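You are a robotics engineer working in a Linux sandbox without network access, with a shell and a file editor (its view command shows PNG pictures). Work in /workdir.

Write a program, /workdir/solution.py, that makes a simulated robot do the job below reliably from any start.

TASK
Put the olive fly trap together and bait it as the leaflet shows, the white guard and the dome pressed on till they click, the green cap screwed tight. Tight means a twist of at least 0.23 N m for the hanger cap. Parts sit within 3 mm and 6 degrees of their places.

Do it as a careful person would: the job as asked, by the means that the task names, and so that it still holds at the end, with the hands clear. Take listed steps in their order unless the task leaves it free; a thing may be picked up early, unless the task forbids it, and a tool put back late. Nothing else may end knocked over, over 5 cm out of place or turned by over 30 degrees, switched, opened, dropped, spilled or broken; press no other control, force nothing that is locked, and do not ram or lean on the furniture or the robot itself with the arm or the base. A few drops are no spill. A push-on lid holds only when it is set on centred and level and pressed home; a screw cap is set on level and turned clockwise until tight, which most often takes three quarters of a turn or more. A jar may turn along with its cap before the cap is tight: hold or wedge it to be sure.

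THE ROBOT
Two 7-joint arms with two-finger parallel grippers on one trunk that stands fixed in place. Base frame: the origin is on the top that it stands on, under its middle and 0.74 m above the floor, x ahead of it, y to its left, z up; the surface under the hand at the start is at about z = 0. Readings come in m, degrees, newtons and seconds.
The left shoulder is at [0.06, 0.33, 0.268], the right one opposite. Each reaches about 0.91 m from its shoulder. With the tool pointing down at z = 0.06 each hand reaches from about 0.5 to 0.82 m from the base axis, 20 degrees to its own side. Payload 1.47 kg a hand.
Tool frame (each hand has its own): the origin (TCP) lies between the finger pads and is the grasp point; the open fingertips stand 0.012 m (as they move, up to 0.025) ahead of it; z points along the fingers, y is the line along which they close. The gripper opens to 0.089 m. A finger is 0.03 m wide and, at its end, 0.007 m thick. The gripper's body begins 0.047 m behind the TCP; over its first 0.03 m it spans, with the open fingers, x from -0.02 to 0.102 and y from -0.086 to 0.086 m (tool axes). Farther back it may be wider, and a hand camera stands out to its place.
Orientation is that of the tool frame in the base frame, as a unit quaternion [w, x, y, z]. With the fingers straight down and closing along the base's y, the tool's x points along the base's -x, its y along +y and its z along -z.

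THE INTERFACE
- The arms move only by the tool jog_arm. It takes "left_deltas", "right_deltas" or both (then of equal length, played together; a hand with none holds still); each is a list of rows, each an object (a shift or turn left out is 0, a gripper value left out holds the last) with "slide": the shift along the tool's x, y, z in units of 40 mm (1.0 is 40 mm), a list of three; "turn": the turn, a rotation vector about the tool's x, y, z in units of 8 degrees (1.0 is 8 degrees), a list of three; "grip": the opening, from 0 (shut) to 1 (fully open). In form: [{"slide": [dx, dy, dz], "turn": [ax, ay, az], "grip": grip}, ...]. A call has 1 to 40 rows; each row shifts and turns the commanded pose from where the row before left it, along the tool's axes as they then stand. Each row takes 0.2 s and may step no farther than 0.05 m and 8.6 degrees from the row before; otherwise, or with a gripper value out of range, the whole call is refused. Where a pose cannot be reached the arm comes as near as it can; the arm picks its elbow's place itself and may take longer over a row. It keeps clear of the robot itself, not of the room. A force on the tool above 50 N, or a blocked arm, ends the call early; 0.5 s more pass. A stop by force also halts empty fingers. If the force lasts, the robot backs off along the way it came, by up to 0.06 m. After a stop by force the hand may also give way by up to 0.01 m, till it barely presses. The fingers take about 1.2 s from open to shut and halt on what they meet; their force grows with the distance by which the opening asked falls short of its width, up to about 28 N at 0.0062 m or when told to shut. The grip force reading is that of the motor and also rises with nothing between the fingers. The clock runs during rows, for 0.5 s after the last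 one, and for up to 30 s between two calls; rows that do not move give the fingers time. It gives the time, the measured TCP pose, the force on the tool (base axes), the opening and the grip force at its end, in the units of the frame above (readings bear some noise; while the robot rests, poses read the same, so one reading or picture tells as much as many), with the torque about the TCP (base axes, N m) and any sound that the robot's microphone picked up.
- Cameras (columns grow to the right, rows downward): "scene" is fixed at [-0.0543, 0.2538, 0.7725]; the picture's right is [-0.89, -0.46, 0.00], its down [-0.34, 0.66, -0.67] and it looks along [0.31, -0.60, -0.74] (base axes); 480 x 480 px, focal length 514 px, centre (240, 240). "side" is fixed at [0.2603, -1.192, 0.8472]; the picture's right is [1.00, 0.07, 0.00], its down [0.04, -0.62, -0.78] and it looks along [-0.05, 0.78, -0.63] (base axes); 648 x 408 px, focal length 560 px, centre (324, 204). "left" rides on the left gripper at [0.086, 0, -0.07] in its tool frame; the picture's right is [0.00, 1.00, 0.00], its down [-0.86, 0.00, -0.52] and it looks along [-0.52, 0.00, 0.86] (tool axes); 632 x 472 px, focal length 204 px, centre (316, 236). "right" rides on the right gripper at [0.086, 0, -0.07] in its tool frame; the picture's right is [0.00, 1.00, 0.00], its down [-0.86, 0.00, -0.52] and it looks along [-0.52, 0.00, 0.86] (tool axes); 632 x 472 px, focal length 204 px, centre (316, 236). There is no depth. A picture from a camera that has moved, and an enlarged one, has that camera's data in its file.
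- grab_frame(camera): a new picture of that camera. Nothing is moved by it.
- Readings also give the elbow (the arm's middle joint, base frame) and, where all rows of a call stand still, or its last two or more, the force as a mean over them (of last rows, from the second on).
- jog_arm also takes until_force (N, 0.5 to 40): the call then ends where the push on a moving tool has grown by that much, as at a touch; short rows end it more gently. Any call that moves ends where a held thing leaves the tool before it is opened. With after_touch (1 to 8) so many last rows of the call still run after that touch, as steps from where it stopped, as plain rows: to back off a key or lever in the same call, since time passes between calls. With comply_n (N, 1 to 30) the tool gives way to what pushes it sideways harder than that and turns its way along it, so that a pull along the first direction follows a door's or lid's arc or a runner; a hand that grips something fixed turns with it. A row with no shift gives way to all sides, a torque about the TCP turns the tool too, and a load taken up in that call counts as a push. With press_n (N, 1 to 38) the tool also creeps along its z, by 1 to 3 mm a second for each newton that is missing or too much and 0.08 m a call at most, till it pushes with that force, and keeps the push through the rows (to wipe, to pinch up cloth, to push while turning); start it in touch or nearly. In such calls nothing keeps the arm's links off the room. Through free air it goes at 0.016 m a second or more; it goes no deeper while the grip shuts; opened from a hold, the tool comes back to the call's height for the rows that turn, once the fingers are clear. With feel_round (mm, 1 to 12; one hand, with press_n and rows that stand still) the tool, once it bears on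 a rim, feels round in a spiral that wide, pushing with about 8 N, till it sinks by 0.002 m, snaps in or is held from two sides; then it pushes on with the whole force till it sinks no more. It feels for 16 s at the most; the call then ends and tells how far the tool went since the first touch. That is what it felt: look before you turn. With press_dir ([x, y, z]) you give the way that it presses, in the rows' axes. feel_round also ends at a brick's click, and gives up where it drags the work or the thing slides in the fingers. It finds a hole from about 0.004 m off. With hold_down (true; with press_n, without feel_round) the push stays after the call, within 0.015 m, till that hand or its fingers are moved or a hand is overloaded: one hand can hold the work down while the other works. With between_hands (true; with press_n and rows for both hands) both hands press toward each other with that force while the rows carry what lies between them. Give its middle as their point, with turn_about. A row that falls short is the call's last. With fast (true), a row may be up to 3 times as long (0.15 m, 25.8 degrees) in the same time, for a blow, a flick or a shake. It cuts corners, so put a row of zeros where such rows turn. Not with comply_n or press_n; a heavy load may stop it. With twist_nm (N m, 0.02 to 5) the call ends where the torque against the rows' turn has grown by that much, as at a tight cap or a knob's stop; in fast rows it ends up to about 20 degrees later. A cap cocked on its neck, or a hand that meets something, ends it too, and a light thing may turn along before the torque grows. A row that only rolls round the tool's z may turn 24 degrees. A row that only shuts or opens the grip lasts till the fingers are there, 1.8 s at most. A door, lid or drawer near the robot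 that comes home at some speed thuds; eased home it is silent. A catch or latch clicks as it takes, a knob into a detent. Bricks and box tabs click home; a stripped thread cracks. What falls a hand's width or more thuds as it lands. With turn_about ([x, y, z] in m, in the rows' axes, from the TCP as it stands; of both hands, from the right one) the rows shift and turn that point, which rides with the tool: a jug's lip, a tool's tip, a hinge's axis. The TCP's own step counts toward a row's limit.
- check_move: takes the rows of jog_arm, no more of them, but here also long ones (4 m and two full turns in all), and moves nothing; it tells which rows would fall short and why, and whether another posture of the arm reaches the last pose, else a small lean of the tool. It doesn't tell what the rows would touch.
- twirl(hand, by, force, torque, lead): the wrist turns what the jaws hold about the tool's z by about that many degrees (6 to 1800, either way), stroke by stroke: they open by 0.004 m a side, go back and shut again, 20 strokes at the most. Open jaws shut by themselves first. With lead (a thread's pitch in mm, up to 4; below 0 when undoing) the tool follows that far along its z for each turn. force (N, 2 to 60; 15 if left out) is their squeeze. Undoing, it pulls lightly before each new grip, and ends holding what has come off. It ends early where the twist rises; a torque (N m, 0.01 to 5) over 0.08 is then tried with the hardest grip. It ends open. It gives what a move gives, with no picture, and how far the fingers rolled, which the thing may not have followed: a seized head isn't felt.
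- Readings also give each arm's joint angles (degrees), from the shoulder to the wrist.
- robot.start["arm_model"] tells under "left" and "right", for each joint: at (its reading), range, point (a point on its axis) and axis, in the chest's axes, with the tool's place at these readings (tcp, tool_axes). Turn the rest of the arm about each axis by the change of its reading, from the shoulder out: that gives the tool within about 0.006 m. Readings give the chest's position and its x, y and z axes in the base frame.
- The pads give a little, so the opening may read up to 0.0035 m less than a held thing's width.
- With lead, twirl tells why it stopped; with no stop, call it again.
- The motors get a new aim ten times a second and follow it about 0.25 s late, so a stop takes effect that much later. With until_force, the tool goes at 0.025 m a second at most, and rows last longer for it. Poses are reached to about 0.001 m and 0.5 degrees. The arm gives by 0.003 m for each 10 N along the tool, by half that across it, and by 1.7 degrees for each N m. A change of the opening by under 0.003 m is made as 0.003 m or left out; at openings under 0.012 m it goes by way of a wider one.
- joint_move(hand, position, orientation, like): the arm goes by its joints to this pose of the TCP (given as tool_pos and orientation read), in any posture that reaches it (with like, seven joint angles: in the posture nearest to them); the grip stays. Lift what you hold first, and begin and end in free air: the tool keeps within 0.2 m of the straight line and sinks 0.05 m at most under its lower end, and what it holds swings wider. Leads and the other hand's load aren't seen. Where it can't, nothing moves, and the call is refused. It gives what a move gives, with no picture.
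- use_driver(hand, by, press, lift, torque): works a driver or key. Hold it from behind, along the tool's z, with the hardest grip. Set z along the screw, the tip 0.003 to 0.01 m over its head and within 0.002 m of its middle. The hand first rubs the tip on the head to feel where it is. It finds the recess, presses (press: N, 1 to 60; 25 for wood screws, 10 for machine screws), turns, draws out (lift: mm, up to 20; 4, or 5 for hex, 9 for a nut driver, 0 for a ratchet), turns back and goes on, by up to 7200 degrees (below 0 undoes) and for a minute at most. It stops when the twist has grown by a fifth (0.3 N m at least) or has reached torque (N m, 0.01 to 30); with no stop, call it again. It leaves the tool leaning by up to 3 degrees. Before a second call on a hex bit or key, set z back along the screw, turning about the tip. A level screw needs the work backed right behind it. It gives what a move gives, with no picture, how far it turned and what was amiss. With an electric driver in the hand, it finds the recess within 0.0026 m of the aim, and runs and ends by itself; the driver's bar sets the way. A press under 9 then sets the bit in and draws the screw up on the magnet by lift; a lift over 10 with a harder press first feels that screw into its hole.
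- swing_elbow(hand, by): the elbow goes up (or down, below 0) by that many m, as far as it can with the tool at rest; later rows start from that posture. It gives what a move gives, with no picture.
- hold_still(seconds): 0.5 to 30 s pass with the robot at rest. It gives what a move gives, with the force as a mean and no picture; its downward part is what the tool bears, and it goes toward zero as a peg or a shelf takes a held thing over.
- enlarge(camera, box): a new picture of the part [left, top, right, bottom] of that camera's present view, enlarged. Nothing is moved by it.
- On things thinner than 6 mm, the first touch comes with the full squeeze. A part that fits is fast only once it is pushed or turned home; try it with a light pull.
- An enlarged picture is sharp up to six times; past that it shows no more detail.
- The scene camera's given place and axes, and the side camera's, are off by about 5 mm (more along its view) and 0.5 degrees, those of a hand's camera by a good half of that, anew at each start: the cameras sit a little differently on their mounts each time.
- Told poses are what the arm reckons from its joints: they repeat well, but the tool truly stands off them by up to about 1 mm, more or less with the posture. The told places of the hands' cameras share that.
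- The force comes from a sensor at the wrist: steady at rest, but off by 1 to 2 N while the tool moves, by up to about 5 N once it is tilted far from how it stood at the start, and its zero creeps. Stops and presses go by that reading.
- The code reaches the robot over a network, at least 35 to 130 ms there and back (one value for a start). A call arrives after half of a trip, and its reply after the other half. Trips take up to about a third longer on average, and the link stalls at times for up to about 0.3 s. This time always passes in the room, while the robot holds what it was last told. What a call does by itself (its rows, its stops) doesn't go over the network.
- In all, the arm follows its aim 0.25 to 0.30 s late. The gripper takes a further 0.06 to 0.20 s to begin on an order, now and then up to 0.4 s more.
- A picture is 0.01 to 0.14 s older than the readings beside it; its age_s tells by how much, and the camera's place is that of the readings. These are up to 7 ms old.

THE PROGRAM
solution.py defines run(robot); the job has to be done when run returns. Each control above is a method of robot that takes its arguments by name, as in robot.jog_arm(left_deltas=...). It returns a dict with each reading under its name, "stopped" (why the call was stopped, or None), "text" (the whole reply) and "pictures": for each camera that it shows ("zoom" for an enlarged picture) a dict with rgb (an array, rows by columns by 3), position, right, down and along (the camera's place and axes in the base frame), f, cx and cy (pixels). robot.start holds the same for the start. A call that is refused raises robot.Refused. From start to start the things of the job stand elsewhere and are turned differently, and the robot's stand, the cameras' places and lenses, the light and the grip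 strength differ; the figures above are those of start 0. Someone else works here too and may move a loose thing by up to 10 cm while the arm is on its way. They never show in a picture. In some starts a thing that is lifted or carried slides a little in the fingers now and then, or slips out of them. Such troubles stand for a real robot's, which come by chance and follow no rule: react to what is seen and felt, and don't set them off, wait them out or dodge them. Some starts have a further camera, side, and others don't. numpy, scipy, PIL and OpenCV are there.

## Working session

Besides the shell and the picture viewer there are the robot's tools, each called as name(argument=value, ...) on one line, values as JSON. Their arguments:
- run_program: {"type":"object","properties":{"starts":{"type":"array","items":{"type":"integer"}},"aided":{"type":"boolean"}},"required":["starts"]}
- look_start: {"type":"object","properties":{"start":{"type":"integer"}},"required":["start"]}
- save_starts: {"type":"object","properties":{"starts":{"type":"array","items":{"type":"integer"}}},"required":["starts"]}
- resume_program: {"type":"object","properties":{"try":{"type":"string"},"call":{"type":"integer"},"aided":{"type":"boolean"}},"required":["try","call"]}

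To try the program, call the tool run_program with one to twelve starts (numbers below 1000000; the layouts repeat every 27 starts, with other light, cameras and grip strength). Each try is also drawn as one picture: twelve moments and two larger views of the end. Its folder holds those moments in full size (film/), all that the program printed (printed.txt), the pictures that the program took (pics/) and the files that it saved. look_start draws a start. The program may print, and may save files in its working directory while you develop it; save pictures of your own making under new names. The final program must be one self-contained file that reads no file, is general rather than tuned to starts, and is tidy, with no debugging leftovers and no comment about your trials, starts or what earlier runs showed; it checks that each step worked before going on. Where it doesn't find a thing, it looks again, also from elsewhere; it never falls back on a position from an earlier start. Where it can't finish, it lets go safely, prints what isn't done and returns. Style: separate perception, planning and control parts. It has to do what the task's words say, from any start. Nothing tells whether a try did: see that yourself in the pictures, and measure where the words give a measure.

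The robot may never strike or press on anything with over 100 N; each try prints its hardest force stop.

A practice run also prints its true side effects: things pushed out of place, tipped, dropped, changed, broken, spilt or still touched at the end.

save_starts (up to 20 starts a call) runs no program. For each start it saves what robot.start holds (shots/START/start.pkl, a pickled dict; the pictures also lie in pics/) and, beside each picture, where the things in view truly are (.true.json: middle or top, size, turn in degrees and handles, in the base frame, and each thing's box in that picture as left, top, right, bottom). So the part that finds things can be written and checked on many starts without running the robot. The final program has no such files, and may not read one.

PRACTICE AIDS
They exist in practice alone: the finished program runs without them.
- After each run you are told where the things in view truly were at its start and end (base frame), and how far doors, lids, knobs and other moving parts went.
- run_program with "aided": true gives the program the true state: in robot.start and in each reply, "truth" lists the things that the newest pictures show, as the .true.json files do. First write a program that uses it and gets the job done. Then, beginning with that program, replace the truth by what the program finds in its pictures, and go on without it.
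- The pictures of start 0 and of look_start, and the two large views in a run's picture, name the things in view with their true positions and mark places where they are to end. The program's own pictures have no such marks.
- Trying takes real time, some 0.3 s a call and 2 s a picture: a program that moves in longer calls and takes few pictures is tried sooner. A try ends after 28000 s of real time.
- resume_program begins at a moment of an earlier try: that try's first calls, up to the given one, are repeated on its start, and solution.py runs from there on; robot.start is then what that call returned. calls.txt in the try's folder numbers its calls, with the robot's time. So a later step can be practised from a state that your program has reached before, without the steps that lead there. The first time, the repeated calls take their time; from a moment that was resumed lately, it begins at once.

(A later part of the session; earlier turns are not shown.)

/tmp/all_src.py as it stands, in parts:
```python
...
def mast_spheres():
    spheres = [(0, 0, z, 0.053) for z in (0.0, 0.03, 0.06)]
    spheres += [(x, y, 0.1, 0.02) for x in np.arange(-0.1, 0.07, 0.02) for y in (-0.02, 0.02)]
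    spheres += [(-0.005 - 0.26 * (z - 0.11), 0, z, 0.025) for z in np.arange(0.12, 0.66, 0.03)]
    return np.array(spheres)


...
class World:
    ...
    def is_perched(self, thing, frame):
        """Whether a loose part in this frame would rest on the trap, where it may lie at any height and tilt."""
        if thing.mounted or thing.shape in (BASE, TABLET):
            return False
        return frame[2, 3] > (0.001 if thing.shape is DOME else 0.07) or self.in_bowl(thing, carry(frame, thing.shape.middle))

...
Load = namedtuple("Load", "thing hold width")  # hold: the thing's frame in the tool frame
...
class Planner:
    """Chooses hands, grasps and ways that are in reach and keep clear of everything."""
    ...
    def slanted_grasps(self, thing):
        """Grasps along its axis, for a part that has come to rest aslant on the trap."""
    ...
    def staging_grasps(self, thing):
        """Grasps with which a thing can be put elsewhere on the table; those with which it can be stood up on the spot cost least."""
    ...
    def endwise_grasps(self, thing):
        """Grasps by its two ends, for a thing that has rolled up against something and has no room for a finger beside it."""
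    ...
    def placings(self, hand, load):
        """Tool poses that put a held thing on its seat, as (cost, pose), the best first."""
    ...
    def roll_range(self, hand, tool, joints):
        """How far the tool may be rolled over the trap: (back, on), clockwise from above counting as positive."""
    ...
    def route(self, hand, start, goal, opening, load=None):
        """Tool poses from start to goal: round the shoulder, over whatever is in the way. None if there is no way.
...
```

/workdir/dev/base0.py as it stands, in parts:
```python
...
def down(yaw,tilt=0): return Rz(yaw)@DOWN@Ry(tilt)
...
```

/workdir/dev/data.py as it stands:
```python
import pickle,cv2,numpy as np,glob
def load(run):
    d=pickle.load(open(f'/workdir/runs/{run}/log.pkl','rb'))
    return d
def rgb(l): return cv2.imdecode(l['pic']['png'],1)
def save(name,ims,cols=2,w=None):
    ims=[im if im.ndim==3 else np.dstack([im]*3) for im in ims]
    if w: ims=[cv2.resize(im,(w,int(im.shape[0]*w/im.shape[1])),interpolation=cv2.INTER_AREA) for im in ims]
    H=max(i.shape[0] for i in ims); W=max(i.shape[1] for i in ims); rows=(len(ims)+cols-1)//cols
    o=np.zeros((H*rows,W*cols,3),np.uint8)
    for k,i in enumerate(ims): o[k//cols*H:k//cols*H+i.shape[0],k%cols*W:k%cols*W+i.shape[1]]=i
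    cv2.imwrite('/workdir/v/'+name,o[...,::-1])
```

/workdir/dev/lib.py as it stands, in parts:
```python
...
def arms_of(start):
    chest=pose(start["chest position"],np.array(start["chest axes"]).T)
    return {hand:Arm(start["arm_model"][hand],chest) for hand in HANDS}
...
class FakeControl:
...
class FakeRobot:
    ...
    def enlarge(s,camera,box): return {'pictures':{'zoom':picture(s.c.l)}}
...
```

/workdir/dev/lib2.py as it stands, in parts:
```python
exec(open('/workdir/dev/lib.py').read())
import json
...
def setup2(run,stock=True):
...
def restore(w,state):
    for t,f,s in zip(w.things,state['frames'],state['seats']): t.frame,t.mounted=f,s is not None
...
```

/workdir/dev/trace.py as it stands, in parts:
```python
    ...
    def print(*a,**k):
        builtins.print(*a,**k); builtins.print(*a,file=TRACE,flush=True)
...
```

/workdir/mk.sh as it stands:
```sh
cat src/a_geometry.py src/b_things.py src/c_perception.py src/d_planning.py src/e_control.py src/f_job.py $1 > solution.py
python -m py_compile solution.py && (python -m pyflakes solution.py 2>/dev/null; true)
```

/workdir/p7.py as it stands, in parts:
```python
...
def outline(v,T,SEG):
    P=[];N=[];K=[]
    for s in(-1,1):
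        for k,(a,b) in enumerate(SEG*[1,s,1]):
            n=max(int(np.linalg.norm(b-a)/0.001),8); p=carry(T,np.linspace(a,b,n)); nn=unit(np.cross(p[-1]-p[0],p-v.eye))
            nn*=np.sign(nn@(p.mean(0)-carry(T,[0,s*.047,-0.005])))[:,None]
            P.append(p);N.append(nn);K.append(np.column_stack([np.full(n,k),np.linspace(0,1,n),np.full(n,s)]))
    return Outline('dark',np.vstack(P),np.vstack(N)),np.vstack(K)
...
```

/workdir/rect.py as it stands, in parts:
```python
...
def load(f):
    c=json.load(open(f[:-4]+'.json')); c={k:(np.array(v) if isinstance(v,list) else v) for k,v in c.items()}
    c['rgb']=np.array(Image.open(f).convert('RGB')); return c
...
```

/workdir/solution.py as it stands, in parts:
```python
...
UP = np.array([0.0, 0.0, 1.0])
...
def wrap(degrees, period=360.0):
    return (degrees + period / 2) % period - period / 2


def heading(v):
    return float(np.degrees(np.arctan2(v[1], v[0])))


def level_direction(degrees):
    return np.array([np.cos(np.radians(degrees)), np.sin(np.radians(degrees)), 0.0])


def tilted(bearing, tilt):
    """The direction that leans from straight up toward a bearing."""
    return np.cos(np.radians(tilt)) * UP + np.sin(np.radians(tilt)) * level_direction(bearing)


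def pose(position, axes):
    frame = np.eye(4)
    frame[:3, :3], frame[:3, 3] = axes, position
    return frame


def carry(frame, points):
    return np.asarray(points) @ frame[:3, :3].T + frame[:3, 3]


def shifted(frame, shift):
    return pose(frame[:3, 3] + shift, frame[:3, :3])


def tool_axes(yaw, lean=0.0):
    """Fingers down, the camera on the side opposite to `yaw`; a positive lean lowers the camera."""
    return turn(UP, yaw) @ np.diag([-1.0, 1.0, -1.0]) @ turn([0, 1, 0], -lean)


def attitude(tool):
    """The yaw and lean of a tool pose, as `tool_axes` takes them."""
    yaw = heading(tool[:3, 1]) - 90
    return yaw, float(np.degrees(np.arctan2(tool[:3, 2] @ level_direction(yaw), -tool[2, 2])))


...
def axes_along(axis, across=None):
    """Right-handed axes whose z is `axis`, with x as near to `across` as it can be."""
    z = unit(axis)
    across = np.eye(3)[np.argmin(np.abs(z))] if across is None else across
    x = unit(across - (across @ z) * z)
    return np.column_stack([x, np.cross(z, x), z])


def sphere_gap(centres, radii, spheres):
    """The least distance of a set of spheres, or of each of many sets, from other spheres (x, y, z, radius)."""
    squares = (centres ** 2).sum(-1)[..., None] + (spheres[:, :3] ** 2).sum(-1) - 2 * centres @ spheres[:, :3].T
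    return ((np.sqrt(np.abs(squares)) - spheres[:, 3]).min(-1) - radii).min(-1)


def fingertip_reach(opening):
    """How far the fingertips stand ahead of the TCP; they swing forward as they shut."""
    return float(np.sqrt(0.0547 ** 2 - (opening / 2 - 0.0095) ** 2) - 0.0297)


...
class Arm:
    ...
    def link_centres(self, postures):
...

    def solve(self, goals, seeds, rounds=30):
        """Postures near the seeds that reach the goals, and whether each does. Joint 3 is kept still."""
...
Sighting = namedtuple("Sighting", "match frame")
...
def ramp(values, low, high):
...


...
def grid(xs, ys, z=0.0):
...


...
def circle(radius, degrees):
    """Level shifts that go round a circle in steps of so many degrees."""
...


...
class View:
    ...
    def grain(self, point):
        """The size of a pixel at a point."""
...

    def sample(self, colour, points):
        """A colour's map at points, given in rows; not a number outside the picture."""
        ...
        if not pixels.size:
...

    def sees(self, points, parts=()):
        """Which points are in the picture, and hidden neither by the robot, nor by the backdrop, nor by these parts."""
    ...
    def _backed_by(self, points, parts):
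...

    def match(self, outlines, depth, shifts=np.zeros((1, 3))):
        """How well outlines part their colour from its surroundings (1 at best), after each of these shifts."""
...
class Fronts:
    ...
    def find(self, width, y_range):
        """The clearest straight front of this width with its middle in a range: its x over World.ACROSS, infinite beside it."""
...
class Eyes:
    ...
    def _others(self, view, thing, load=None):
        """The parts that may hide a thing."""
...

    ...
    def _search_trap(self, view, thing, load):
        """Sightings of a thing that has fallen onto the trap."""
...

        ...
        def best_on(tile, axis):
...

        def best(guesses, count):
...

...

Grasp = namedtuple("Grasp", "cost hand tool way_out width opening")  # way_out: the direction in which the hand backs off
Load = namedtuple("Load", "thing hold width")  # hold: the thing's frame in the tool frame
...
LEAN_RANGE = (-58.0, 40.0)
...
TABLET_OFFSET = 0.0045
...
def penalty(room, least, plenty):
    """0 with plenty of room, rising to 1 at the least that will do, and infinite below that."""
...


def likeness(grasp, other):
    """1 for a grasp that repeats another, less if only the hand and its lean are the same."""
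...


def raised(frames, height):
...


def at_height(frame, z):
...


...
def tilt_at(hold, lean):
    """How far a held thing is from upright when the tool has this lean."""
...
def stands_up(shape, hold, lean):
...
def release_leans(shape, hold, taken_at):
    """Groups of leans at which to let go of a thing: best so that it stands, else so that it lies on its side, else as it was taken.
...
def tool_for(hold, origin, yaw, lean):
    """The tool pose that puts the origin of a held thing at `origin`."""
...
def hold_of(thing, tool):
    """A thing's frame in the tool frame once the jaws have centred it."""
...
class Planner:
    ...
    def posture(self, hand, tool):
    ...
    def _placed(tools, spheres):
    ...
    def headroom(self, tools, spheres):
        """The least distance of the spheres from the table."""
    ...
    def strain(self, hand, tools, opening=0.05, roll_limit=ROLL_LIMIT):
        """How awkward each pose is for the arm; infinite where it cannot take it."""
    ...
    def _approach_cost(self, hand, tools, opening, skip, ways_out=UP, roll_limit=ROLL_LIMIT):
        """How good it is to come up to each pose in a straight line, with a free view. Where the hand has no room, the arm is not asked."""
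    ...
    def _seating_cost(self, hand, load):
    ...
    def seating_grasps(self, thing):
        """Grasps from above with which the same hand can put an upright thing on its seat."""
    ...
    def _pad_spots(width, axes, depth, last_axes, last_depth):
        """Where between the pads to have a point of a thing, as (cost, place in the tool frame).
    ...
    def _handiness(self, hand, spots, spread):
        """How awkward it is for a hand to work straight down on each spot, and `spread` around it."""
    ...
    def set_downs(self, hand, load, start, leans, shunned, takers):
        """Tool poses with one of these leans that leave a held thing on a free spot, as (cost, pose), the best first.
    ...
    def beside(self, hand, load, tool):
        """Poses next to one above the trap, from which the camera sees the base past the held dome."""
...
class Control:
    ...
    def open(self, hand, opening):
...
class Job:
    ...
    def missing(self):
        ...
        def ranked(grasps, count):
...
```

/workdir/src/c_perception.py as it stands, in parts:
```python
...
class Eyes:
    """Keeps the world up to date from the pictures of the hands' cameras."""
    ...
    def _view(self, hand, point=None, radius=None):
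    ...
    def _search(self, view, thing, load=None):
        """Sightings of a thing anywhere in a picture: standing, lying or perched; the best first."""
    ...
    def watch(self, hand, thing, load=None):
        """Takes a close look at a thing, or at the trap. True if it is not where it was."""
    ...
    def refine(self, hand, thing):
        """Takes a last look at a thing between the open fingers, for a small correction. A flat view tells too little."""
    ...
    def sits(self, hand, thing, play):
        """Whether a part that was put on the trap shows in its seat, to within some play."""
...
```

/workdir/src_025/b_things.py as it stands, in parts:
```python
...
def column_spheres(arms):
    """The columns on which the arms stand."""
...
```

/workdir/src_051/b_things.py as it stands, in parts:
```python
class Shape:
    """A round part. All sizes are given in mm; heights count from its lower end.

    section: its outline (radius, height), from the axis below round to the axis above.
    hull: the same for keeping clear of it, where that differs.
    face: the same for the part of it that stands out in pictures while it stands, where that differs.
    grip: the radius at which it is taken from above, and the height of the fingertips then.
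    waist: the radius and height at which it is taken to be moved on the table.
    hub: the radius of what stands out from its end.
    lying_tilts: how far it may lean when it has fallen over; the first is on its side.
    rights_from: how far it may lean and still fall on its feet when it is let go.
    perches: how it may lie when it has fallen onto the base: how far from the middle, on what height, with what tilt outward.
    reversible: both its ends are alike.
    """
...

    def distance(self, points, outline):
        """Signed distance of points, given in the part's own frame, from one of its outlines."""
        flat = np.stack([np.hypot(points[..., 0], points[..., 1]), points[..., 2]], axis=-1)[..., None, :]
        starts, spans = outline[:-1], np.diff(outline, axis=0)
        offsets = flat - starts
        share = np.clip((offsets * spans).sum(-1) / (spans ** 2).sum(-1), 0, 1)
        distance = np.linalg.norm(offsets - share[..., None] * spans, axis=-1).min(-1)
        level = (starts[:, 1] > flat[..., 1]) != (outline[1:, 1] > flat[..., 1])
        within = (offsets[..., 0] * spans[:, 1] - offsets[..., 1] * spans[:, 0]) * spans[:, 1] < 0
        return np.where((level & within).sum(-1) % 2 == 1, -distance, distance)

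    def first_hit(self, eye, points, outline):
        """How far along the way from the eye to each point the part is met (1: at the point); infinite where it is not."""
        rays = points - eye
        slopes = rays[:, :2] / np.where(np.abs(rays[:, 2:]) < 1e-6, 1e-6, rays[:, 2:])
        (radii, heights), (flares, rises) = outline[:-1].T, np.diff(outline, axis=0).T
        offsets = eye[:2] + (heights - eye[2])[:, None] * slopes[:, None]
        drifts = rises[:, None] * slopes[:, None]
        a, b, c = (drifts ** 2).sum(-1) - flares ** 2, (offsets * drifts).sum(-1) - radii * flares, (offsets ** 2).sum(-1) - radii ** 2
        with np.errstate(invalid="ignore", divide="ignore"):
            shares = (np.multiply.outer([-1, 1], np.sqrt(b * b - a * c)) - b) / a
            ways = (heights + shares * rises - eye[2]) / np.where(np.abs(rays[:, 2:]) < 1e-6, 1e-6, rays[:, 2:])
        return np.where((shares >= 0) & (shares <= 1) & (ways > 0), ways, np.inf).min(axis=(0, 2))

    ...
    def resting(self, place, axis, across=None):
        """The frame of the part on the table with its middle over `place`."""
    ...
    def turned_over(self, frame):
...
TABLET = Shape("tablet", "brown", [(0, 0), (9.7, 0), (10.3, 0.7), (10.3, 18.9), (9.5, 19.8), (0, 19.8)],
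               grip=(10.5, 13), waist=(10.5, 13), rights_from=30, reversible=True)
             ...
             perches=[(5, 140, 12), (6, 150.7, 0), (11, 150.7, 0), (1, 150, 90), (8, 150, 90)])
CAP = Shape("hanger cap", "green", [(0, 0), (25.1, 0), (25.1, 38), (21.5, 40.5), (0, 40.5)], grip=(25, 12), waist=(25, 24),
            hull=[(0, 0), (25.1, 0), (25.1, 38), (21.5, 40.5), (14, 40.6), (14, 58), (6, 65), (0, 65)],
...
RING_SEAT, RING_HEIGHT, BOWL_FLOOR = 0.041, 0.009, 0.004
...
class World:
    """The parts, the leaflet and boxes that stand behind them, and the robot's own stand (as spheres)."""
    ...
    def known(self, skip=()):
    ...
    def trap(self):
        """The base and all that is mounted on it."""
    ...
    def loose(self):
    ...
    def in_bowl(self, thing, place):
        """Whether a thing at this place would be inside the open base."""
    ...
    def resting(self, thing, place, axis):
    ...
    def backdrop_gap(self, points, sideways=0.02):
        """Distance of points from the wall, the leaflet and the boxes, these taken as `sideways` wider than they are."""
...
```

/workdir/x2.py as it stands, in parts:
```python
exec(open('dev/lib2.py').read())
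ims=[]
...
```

```bash
cd /workdir && rm -rf src_pre && cp -r src src_pre && cat > /tmp/wrap.txt <<'E'
@a 123 124
    spheres += [(0.005, 0, -0.075, 0.028), (0, 0, -0.145, 0.045), (-0.043, 0, -0.093, 0.021),
                (-0.043, 0, -0.115, 0.021), (0.092, 0, -0.083, 0.021), (0.062, 0, -0.108, 0.014)]
@a 148 149
        table = [(0, p[0] - 0.09 * UP, 0.050), (0, p[0] - 0.03 * UP - 0.02 * a[1], 0.058),
                 (0, p[0] - 0.015 * a[1], 0.058),
                 (1, p[0] + 0.06 * a[1], 0.058), (1, 0.7 * p[0] + 0.3 * p[2] + 0.05 * a[1], 0.055),
@a 191 193
            motions = np.concatenate([np.cross(axes, tool[:, None, :3, 3] - points), 0.2 * axes], axis=2)
            motions *= weights[:, None]
            normal = motions.transpose(0, 2, 1) @ motions + 1e-4 * np.eye(6)
            step = np.degrees(weights * (motions @ np.linalg.solve(normal, error[..., None]))[..., 0])
@b 14
    perches: how it may lie after a fall onto the trap, as (distance from the middle, height, tilt outward).
@b 47 56
        """How far along the way from the eye to each point an outline is met (1: at the point), else infinite."""
        rays = points - eye
        climbs = np.where(np.abs(rays[:, 2:]) < 1e-6, 1e-6, rays[:, 2:])
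        slants = rays[:, :2] / climbs
        (radii, heights), (flares, rises) = outline[:-1].T, np.diff(outline, axis=0).T
        offsets = eye[:2] + (heights - eye[2])[:, None] * slants[:, None]
        drifts = rises[:, None] * slants[:, None]
        a = (drifts ** 2).sum(-1) - flares ** 2
        b = (offsets * drifts).sum(-1) - radii * flares
        c = (offsets ** 2).sum(-1) - radii ** 2
        with np.errstate(invalid="ignore", divide="ignore"):
            shares = (np.multiply.outer([-1, 1], np.sqrt(b * b - a * c)) - b) / a
            ways = (heights + shares * rises - eye[2]) / climbs
@b 72 74
            if next_z == z:
                continue
            grazing = (r + (next_r - r) / (next_z - z) * (eye[2] - z)) / max(np.hypot(*eye[:2]), 1e-6)
            for side in (-1, 1) if abs(grazing) < 1 else ():
                outward = level_direction(heading(eye) + side * np.degrees(np.arccos(grazing)))
                first, last = r * outward + z * UP, next_r * outward + next_z * UP
@b 96
        place = carry(frame, self.middle)
        if rest == 0:
            place -= self.height / 2 * np.sin(np.radians(tilt)) * level_direction(bearing)
@b 108
DOME = Shape("dome", "white", [(0, 0), (67.3, 0), (67.3, 8.5), (63.3, 11), (56.3, 61.4), (47.4, 74.3), (19.3, 89),
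                               (19.3, 107.5), (0, 107.5)],
@b 118 120
CAP = Shape("hanger cap", "green", [(0, 0), (25.1, 0), (25.1, 38), (21.5, 40.5), (0, 40.5)],
            hull=[(0, 0), (25.1, 0), (25.1, 38), (21.5, 40.5), (14, 40.6), (14, 58), (6, 65), (0, 65)],
            grip=(25, 12), waist=(25, 24), hub=16, lying_tilts=(90, 130), rights_from=30,
            perches=[(4, 139, 0), (7, 135, 10), (11, 134, 20), (16, 133, 30)])
@b 216 218
        frames = [shifted(thing.seat, centre + 0.002 * UP)]
        for (distance, floor, tilt), bearing in product(thing.shape.perches, range(0, 360, 6)):
            place = centre + distance * level_direction(bearing)
            frames.append(shifted(thing.shape.resting(place, tilted(bearing, tilt)), floor * UP))
        return frames
@b 224
        aloft = frame[2, 3] > (0.001 if thing.shape is DOME else 0.07)
        return aloft or self.in_bowl(thing, carry(frame, thing.shape.middle))
@b 236 237
        gaps = [other.distance(middle)[0] for other in others]
        return min(self.backdrop_gap(middle, 0.0)[0], sphere_gap(middle, 0.0, self.stand), *gaps) > 0.5 * girth
@b 253
        """Distance of points from the wall, and from the leaflet and the boxes widened by `sideways`."""
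@b 260
        leaflet, boxes = np.maximum(leaflet, z - self.LEAFLET_HEIGHT), np.maximum(boxes, z - self.BOX_HEIGHT)
        return np.min([leaflet, boxes, wall], axis=0)
@c 12 13
FINGER_EDGES = np.array([[(15.0, 51.9, 1), (15.0, 51.9, 10)],
                         [(14.5, 50.3, 11.05), (14.5, 46.3, 11.05)],
                         [(11.5, 44.65, 10.95), (-11.5, 44.65, 10.95)],
                         [(-14.5, 44.65, 8), (-14.5, 44.65, -24)]]) / 1000
@c 113
        on_the_way = self.eye + np.linspace(0.15, 0.85, 8)[:, None, None] * rays
        seen &= self.world.backdrop_gap(on_the_way, 0.0).min(axis=0) > -0.005
@c 117
        nearer = along - np.sqrt(np.abs(chords)) < np.linalg.norm(rays, axis=1)[:, None]
        seen &= ~((chords > 0) & (along > 0) & nearer).any(axis=1)
@c 138
            alike = [other for other in others if other[0].colour == colour]
            shows = seen & self.sees(beyond) & ~self._backed_by(points, alike)
@c 155
            inside, outside = (self.sample(colour, points + side * normals + shifts[:, None])
                               for side in (-depth, depth))
@c 161
        """The outlines' points and normals, how far out from each point its colour ends, and how clearly."""
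@c 166
            merits = np.minimum(drops, 0.8 + 0.2 * drops) * (1 - 0.5 * (marks / reach) ** 2)
            peaks = 6 + np.argmax(merits[:, 6:-6], axis=1)
@c 198
                outward = first / 2 + last / 2 - carry(self.tool, [0, side * 0.047, -0.005])
                normals.append(across * np.sign(across @ outward)[:, None])
@c 254
        """The clearest straight front of this width centred in a range: its x over World.ACROSS, infinite beside it."""
@c 299 301
            spread = lens["f"] * radius * np.linalg.norm(local) / depth ** 2
            half = size / size[1] * np.clip(spread, size[1] / 12, size[1] / 2)
            middle = np.clip([lens["cx"], lens["cy"]] + lens["f"] * local[:2] / depth, half, size - half)
            box = np.r_[middle - half, middle + half].round().astype(int).tolist()
            picture = self.robot.enlarge(camera=hand, box=box)["pictures"]["zoom"]
@c 317
        held = [(load.thing.shape, view.tool @ load.hold)] if load else []
        return [(other.shape, other.frame) for other in self.world.known(skip)] + held
@c 320
        """Fits a thing to the picture. One that stands may shift, one that lies also turn, a perched one is free."""
@c 323
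        figure, others = self.world.figure(thing), self._others(view, thing, load)
        return view.fit(figure, frame, others, freedom, carry(frame, thing.shape.middle), reach)
@c 329
        matches = view.match(outlines, max(0.002, 1.5 * view.grain(thing.middle)), shifts)
        matches -= 10 * np.linalg.norm(shifts, axis=1)
@c 336
        steep = view.eye[2] - spots[:, 2] > 0.2 * np.linalg.norm(spots - view.eye, axis=1)
        spots = spots[steep & (self.world.backdrop_gap(spots, 0.0) > 0)]
@c 368 369
            guesses += best([guess for axis in axes for guess in best([best_on(at, axis) for at in places], 1)], 3)
        sightings = [Sighting(0.0, None)]
        sightings += [Sighting(match - 0.04, frame) for match, frame in self._search_trap(view, thing, load)]
@c 382
        """What speaks for the cap lying this way round: its loop at the one end, or its dark hollow at the other."""
@c 390
        """What speaks for the guard's top facing the camera: its six spokes show better there than at the far end."""
@c 409 411
        tops = seats + circle(0.005, 12) + (BOWL_FLOOR + TABLET.height) * UP
        tablets = np.nan_to_num(view.sample("brown", tops)).mean(axis=1) * self.world.tablets[0].mounted
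        before = heading(frame[:3, 0])
        rough = rings + 0.005 * np.cos(np.radians(yaws - before)) + 0.05 * tablets
@c 417
        """Settles what a silhouette leaves open: the ends of the guard or a lying cap, and the turn of the base."""
@c 419
            evidence = self._loop_evidence if thing.shape is CAP else self._spoke_evidence
            flipped = thing.shape.turned_over(frame)
@c 427
        """Takes a sighting into the world; the clearest view comes first. True if the thing has moved."""
@c 450
        sides = world.midline + np.array([(-0.56, -0.38), (0.38, 0.56)])
        world.box_front = np.minimum(*(wood.find(World.BOX_WIDTH, side) for side in sides))
@c 474
        """Whether a picture shows clearly that a thing has left its place. If not, the place is brought up to date."""
@c 506
        """Looks in a wide picture for missing things, and checks the other loose ones. True if any has moved."""
@c 527
        """Takes a last look at a thing between the open fingers, for a small correction, unless the view is flat."""
@c 544
            slides = grid(np.arange(-0.012, 0.013, 0.002), np.arange(-0.008, 0.023, 0.002))[..., :2]
            shifts = slides.reshape(-1, 2) @ ways[:2, :3]
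@c 549 550
                matches = view.match(outlines, 0.002, shifts) * ramp(share, 0.1, 0.5)
                matches -= 8 * np.linalg.norm(shifts * [2, 2, 1], axis=1) + 0.2 * np.tanh(5 * abs(swing))
                guesses.append((matches.max(), swing, shifted(swung, shifts[matches.argmax()])))
@d 7
Grasp = namedtuple("Grasp", "cost hand tool way_out width opening")  # way_out: the direction for backing off
@d 58
    """Groups of leans at which to let go of a thing: best standing, else on its side, else as it was taken.
@d 63 65
    shortfalls = np.arange(0, min(abs(upright), shape.rights_from) + 1, 15)
    leans = np.clip(upright - np.sign(upright) * shortfalls, *LEAN_RANGE)
    standing = [lean for lean in dict.fromkeys(leans) if stands_up(shape, hold, lean)]
    on_side = [lean for lean in sorted(range(-50, 41, 5), key=abs)
               for tilt in shape.lying_tilts[:1] if abs(tilt_at(hold, lean) - tilt) < 8]
@d 81
    middle = carry(seen, thing.shape.middle) * [1, 0, 1]
    return pose(middle - thing.shape.height / 2 * axis, axes_along(axis, seen[:3, 0]))
@d 101 102
            links = arms[other].link_centres(self.posture(other, rest))[0]
            shunned = np.vstack([column_spheres(arms), np.column_stack([carry(rest, gripper[:, :3]), gripper[:, 3]]),
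                                 np.column_stack([links, arms[other].radii])])
@d 156
        tip_corners = (np.abs(gripper[:, 0]) > 0.01) & (gripper[:, 2] > gripper[:, 2].max() - 0.001)
        gripper = gripper[(gripper[:, 3] > 0.01) | tip_corners]
@d 159 160
        own = np.linalg.norm(outer[:, :, None] - links[:, None, :6], axis=-1) - radii[:, None] - arm.radii[:6]
        return np.minimum(own.min(axis=(1, 2)), sphere_gap(outer, radii, self._robot[hand]))
@d 173
        """How hard it is to come up to each pose in a straight line, with a free view; infinite if it cannot be."""
@d 178
        bulk = spheres[spheres[:, 3] > 0.01]
        cost = 3 * penalty(room, 0.002, 0.025) + penalty(self.headroom(tools, bulk), 0.003, 0.012)
@d 193 202
        above_table = self.headroom(tools, self.body(width)) > 0.0002
        for (spare, tightness), slanted in product(((0.018, 0.0), (0.008, 0.7)), (False, True)):
            opening, ways_out = width + spare, -tools[:, :3, 2] if slanted else np.tile(UP, (len(tools), 1))
            bulk = self.body(opening)[self.body(opening)[:, 3] > 0.01]
            free = above_table & (self.room(tools, bulk) > 0.002) & (leaning | (not slanted))
            for hand in HANDS:
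                fit = free & np.isfinite(extra[hand])
                if fit.any():
                    cost = self._approach_cost(hand, tools[fit], opening, skip, ways_out[fit], roll_limit)
                    cost += extra[hand][fit] + tightness + 0.1 * slanted
                    grasps += [Grasp(c, hand, tool, way_out, width, opening)
                               for c, tool, way_out in zip(cost, tools[fit], ways_out[fit]) if np.isfinite(c)]
@d 235
        askew = penalty(-np.abs(axes[:, :, 1] @ axis), -0.14, 0)
        extra = {hand: min(self._seating_cost(hand, load), 3.0) + askew for hand in HANDS}
@d 238 257
    def bowl_grasps(self, thing):
        """Grasps for a part that has fallen into the base, where the fingers only just fit beside the funnel."""
        width, skip = 2 * thing.shape.grip_radius, [thing] + self.world.trap()
        opening = width + 0.007
        tools, extra = self._along_bowl(thing, width) if thing.shape is TABLET else self._by_rim(thing, width, opening)
        costs = {hand: extra + self._approach_cost(hand, tools, width, skip, roll_limit=160) for hand in HANDS}
        return [Grasp(cost, hand, tool, UP, width, opening)
                for hand in HANDS for cost, tool in zip(costs[hand], tools) if np.isfinite(cost)]

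    def _along_bowl(self, tablet, width):
        """Tool poses at a tablet in the base whose fingers close along the wall, and their costs."""
        centre = self.world.base.frame[:3, 3]
        bearing = heading(tablet.middle - centre)
        tips = BOWL_FLOOR + TABLET.grip_height if tablet.tilt < 20 else RING_HEIGHT + 0.002
        place = centre + (RING_SEAT - TABLET_OFFSET) * level_direction(bearing) + (tips + fingertip_reach(width)) * UP
        return np.array([pose(place, tool_axes(bearing + flip)) for flip in (0, 180)]), np.zeros(2)

    def _by_rim(self, thing, width, opening):
        """Tool poses at the rim of a flat part that leans in the base, and their costs."""
        shape, tools, costs = thing.shape, [], []
        ways = product((0, 180), (-30, -15, 0, 15, 30), np.arange(-0.018, 0.019, 0.003), (0.001, 0.006))
        for flip, lean, x, back in ways:
            centred = pose([x, 0, fingertip_reach(width) - back], np.eye(3))
            tools.append(tool_for(centred, thing.middle, heading(thing.frame[:3, 2]) + flip, lean))
            hold = hold_of(thing, tools[-1])
            stands = stands_up(shape, hold, release_leans(shape, hold, lean)[0][0])
            costs.append(abs(lean) / 60 + (x / 0.012) ** 2 - 100 * back + 2 * (not stands))
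        room = np.min([self.room(raised(tools, z), self.body(opening), [thing]) for z in (0, 0.01, 0.02)], axis=0)
        return np.array(tools), costs + penalty(room, 0.0005, 0.004)
@d 260
        """Grasps for putting a thing elsewhere on the table. Those that stand it up on the spot cost least."""
@d 276 279
                last = release_leans(shape, hold, lean)[0][-1] if lies else lean
                if stands_up(shape, hold, last):
                    outlook = lies * penalty(last, -60, -25)
                else:
                    outlook = max(4.0, tilt_at(hold, last) / 12 - 4)
                release, last_depth = tool_axes(yaw, last), lift + shape.waist_height - floor
                for cost, spot in self._pad_spots(width, axes, point[2] - floor, release, last_depth):
@d 289
        """Grasps by its two ends, for a thing that has rolled up against something."""
@d 305
        The pads may reach `depth` below the point as they take it, and should keep within `last_depth` as they let go.
@d 309
        marks = product(np.arange(-0.011, 0.0111, 0.001), np.arange(0.003, 0.022, 0.001))
        spots = np.array([(x, 0, tip - back) for x, back in marks])
@d 313
        cost = 2 * np.clip(1 - cover / 0.012, 0, 1) ** 2 + 100 * fall
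        cost[(corners @ axes[2]).min(axis=1) <= -depth] = np.inf
@d 325
        by_its_top = tips[2] >= shape.grip_height - 0.005 and np.hypot(*tips[:2]) <= 0.011
        if abs(lean) > 10 or tilt_at(hold, lean) > 10 or not by_its_top:
@d 338
        """Spots on the table with room for what is held, and their costs: best near here and far from the shunned."""
@d 353 354
        costs = []
        for shift, z in product(shifts, (0.04, 0.16)):
            tools = [pose(spot + shift + z * UP, tool_axes(heading(spot - shoulder) + 180)) for spot in spots]
            costs.append(self.strain(hand, np.array(tools)))
        return np.max(costs, axis=0)
@d 357
        """How hard it would be to stand a part up that lies with its middle in each of these frames."""
@d 374
            handiness = [self._handiness(taker, spots, spread) + 1.5 * (taker not in takers) for taker in HANDS]
            spot_costs += 2 * np.min(handiness, axis=0)
@d 383
                yaw = attitude(start)[0] + spin
                tools += [at_height(tool_for(centred, spots[i], yaw, lean), -lowest) for i in best]
@d 395
        """Poses with the fingers `height` above a point and `back` beyond it for the camera, the easiest first."""
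@d 404
        angles = np.radians([180, 140, -140, 100, -100])
        shifts = [0.07 * (np.cos(angle) * tool[:3, 0] + np.sin(angle) * tool[:3, 1]) for angle in angles]
@d 415
        room = self.room(tools, self.body(0.064), self.world.trap())
        free = np.isfinite(self.strain(hand, tools, roll_limit=180)) & (room > 0.008)
@d 422
        """Poses a little way off in free air, the likeliest first: a load goes up, an empty hand backs off."""
@d 427
        ways = [np.array([shifted(tool, share * shift) for share in np.linspace(0, 1, 6)]) for shift in shifts]
        rooms = [self.room(way, spheres) for way in ways]
@d 431
        """Whether the empty hand keeps well clear of everything as the joints go evenly between two postures."""
@d 460 461
            tools = np.array([pose([*(shoulder + radius * level_direction(bearing))[:2], 0],
                                   tool_axes(bearing + 180 + spin, lean)) for bearing, radius, spin, lean in steps])
@d 464
            stand_gaps = sphere_gap(self._placed(tools, spheres), spheres[:, 3], self.world.stand)
            gaps = np.minimum(self.room(tools, spheres), stand_gaps)
@d 474 475
        over_table = np.maximum(0.02 - self.headroom(tools, spheres), floor)
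        over_things = (cramped * (heights[:, None] + 0.012)).max(axis=0)
        needed = ndimage.maximum_filter1d(np.maximum(over_table, over_things), 3)
@e 36 37
        kept = aim is not None and np.abs((aim - self.tool(hand)) * [0.1, 0.1, 0.1, 1]).max() < 0.0018
        self.aims[hand] = aim if kept and not reading.get("stopped") else self.tool(hand)
@e 59
        spin = Rotation.from_matrix(step[:3, :3]).as_rotvec(degrees=True)
        return {"slide": (step[:3, 3] / 0.04).tolist(), "turn": (spin / 8).tolist()}
@e 73
            axes = a[:3, :3] @ Rotation.from_rotvec(share * turns[i]).as_matrix()
            poses.append(pose(a[:3, 3] + share * (b[:3, 3] - a[:3, 3]), axes))
@e 106
            reading = self.robot.joint_move(hand=hand, position=tool[:3, 3].tolist(), orientation=[w, x, y, z],
                                            like=posture.tolist())
@f 121
        """Swings the empty hand to a high pose that takes quite another posture, by way of easier ones if need be."""
@f 220
        held = self.load and self.load.thing
        return [thing for thing in self.world.loose() if thing.frame is None and thing is not held]
@f 224
        needed = (self.world.base, self.step.thing)
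        return [thing for thing in self.missing() if thing in needed or thing not in self.sought]
@f 278
        """Grasps in the order of trying: first those that lead straight to the seat, last those like earlier ones."""
@f 283 284
            repeats = [sum(likeness(grasp, other) for other in before) for grasp in grasps]
            grasps = [grasp._replace(cost=grasp.cost + 0.8 * repeat) for grasp, repeat in zip(grasps, repeats)]
            grasps = sorted(grasps, key=lambda grasp: grasp.cost)[:count]
@f 293
            direct = [grasp for grasp in planner.seating_grasps(thing) if grasp.cost < 3.0 + len(step.tried)]
            yield from ranked(direct, 12)
@f 297
        """Gets the hand ready, and returns its route to above the grasp; None if the robot cannot carry that out."""
@f 355
            options = self.planner.set_downs(self.hand, load, self.tool, leans, shunned, takers)
            for _, tool in options[2 * self.stalls:90:3]:
@f 395
            over = raised(tool, above)
            stops = planner.beside(hand, self.load, over) if step.shape is DOME else [over]
@f 437
        """Returns to the trap after a setback, from another side each time, to see that the part is still on it."""
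@f 484
        """Runs the cap down its thread, then tightens it with the palm on its loop, which holds the trap down."""
E
python - <<'E'
import glob,re
blocks=[]
for b in open('/tmp/wrap.txt').read().split('\n@'):
    head,*body=b.lstrip('@').rstrip('\n').split('\n'); f,*n=head.split(); n=list(map(int,n)); blocks.append((f,n[0],n[-1],body))
for f in 'abcdef':
    p=glob.glob(f'/workdir/src/{f}_*.py')[0]; L=open(p).read().split('\n')
    for _,a,b,body in sorted([x for x in blocks if x[0]==f],key=lambda x:-x[1]): L[a-1:b]=body
    open(p,'w').write('\n'.join(L))
E
sed -i 's/    def distance(self, points, outline):/    @staticmethod\n    def distance(points, outline):/; s/    def first_hit(self, eye, points, outline):/    @staticmethod\n    def first_hit(eye, points, outline):/' src/b_things.py
sh mk.sh; awk 'length>120{print FILENAME":"FNR": "$0}' src/*.py; wc -l solution.py; diff -U1 -r src_pre src | grep -v '^[-+]' | wc -l; diff -U0 -r src_pre src | grep '^-' | awk 'length<=121' 
```

```text
2272 solution.py
285
--- src_pre/a_geometry.py	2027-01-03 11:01:50.647065043 +0000
-                (0.092, 0, -0.083, 0.021), (0.062, 0, -0.108, 0.014)]
-            normal = slopes.transpose(0, 2, 1) @ slopes + 1e-4 * np.eye(6)
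-            step = np.degrees(weights * (slopes @ np.linalg.solve(normal, error[..., None]))[..., 0])
--- src_pre/b_things.py	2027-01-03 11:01:50.647142903 +0000
-    def distance(self, points, outline):
-    def first_hit(self, eye, points, outline):
-        slopes = rays[:, :2] / np.where(np.abs(rays[:, 2:]) < 1e-6, 1e-6, rays[:, 2:])
-        offsets = eye[:2] + (heights - eye[2])[:, None] * slopes[:, None]
-        drifts = rises[:, None] * slopes[:, None]
-            ways = (heights + shares * rises - eye[2]) / np.where(np.abs(rays[:, 2:]) < 1e-6, 1e-6, rays[:, 2:])
-                first, last = r * level_direction(bearing) + z * UP, next_r * level_direction(bearing) + next_z * UP
-        return [shifted(thing.seat, centre + 0.002 * UP)] + [
-            for distance, floor, tilt in thing.shape.perches for bearing in range(0, 360, 6)]
-        return min(gaps) > 0.5 * girth
--- src_pre/c_perception.py	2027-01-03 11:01:50.647403663 +0000
-FINGER_EDGES = np.array([[(15.0, 51.9, 1), (15.0, 51.9, 10)], [(14.5, 50.3, 11.05), (14.5, 46.3, 11.05)],
--- src_pre/d_planning.py	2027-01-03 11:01:50.647189213 +0000
-        return np.minimum(own, sphere_gap(outer, radii, self._robot[hand]))
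-        shape, centre = thing.shape, self.world.base.frame[:3, 3]
-        width = 2 * shape.grip_radius
-        if shape is TABLET:
-            bearing = heading(thing.middle - centre)
-            tips = BOWL_FLOOR + TABLET.grip_height if thing.tilt < 20 else RING_HEIGHT + 0.002
-            tools, extra = np.array([pose(place, tool_axes(bearing + flip)) for flip in (0, 180)]), 0.0
-        else:
-            ways = list(product((0, 180), (-30, -15, 0, 15, 30), np.arange(-0.018, 0.019, 0.003), (0.001, 0.006)))
-                              for flip, lean, x, back in ways])
-            holds = [hold_of(thing, tool) for tool in tools]
-                     for (_, lean, x, back), hold in zip(ways, holds)]
-        return [Grasp(cost, hand, tool, UP, width, width + 0.007) for hand in HANDS
-                if np.isfinite(cost)]
-                release = tool_axes(yaw, last)
-                       for shift in shifts for z in (0.04, 0.16)], axis=0)
-                              for bearing, radius, spin, lean in steps])
-        needed = ndimage.maximum_filter1d(needed, 3)
--- src_pre/e_control.py	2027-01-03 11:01:50.647124523 +0000
-        self.aims[hand] = aim if kept else self.tool(hand)
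--- src_pre/f_job.py	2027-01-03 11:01:50.647165153 +0000
-                            key=lambda grasp: grasp.cost)[:count]
```

```bash
cd /workdir && cat > x3.py <<'E'
import sys
SRC=sys.argv[1]
exec(open('dev/lib2.py').read().replace("open('/workdir/dev/lib.py').read()","open('/workdir/dev/lib.py').read().replace('/workdir/src/','/workdir/%s/').replace('/tmp/all_src','/tmp/all_%s')"%(SRC,SRC)))
out=[]
def flat(x):
    if x is None: return [np.nan]
    if isinstance(x,str): return [len(x)]
    if isinstance(x,(list,tuple)): return [v for y in x for v in flat(y)]
    return np.ravel(np.array(x,float)).tolist()
def rec(tag,x): out.append((tag,np.array(flat(x))))
for run in ['051_start85','051_start91','051_start88']+[os.path.basename(r) for r in sorted(glob.glob('runs/04[0-4]_start32'))]:
    d=load(run)
    if d['log'][0]['tag']=='survey' and run[:3]=='051':
        d,c,w,e,shots,arms=setup2(run,True); rec(run+' stock',[t.frame for t in w.things]+[w.box_front,w.leaflet_front])
    else:
        arms=arms_of(d['start']); c=FakeControl(); c.l=d['log'][0]; w=World(np.vstack([mast_spheres(),column_spheres(arms)]))
        class R(FakeRobot):
            def __init__(s,c,d): s.c=c; s.start={'pictures':{h:picture(d['log'][0]) for h in HANDS}}
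        e=Eyes(R(c,d),c,arms,w); S=d['stock']; e.table_colours,e.mounts,w.leaflet_front,w.box_front=S['colours'],S['mounts'],S['leaflet'],S['boxes']
    p=Planner(arms,w); done=set()
    for i,l in enumerate(d['log']):
        if l['tag']=='survey': continue
        c.l=l; restore(w,l); ld=l['load'] and Load(w.things[l['load'][0]],*l['load'][1:]); th=w.things[l['thing']] if l['thing'] is not None else None
        for t in w.things: t.last_place=l['tools'][l['hand']][:3,3] if t.frame is None else None
        if l['tag']=='glance':
            v=e._view(l['hand']); r=[e._search(v,t,ld) for t in w.loose() if t.frame is None and not (ld and t is ld.thing)]
        elif l['tag']=='watch': r=e.watch(l['hand'],th,ld)
        elif l['tag']=='hold': r=e.hold(l['hand'],ld)
        elif l['tag']=='sits': r=e.sits(l['hand'],th,.003)
        else: r=e.refine(l['hand'],th)
        rec(f'{run} {i} {l["tag"]}',[r]+[t.frame for t in w.things])
        restore(w,l); tool=l['tools'][l['hand']]
        if l['tag']=='refine' and w.base.frame is not None:
            gs=[p.seating_grasps(th) if th is not w.base else [],p.staging_grasps(th),p.endwise_grasps(th)]
            if w.in_bowl(th,th.middle): gs.append(p.bowl_grasps(th))
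            if w.is_perched(th,th.frame): gs.append(p.slanted_grasps(th))
            rec(f'{run} {i} grasps {[len(g) for g in gs]}',[sorted([g.cost for g in G]) for G in gs]+[sum(g.tool for G in gs for g in G)])
        if l['tag']=='hold':
            sd=p.set_downs(l['hand'],ld,tool,[attitude(tool)[1]],[],HANDS)
            rec(f'{run} {i} put',[p.placings(l['hand'],ld) if w.base.frame is not None else [],[c_ for c_,_ in sd],p.ways_out(l['hand'],tool,ld.width,ld),p.beside(l['hand'],ld,tool),p.roll_range(l['hand'],tool,l['joints'][l['hand']]),sd and p.route(l['hand'],tool,raised(sd[len(sd)//2][1],.015),ld.width,ld)])
pickle.dump(out,open(f'/tmp/reg_{SRC}.pkl','wb'))
E
export OMP_NUM_THREADS=1; (python x3.py src_pre 2>&1 | tail -5) & (python x3.py src 2>&1 | tail -5); wait; python - <<'E'
import pickle,numpy as np
a,b=(pickle.load(open(f'/tmp/reg_{s}.pkl','rb')) for s in('src_pre','src'))
print(len(a),len(b),sum('grasps' in t and t.count(',')>2 for t,_ in a))
for (t,x),(u,y) in zip(a,b):
    if t!=u or x.shape!=y.shape or not np.allclose(x,y,atol=1e-6,equal_nan=True): print(t,u,x.shape,y.shape,x.shape==y.shape and np.nanmax(np.abs(x-y)))
E
```

```text
676 676 18
```

```bash
cd /workdir && sh mk.sh && cp solution.py sol_052.py && cp -r src src_052 && tail -4 solution.py
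```

```text
def run(robot):
    Job(robot).run()
```

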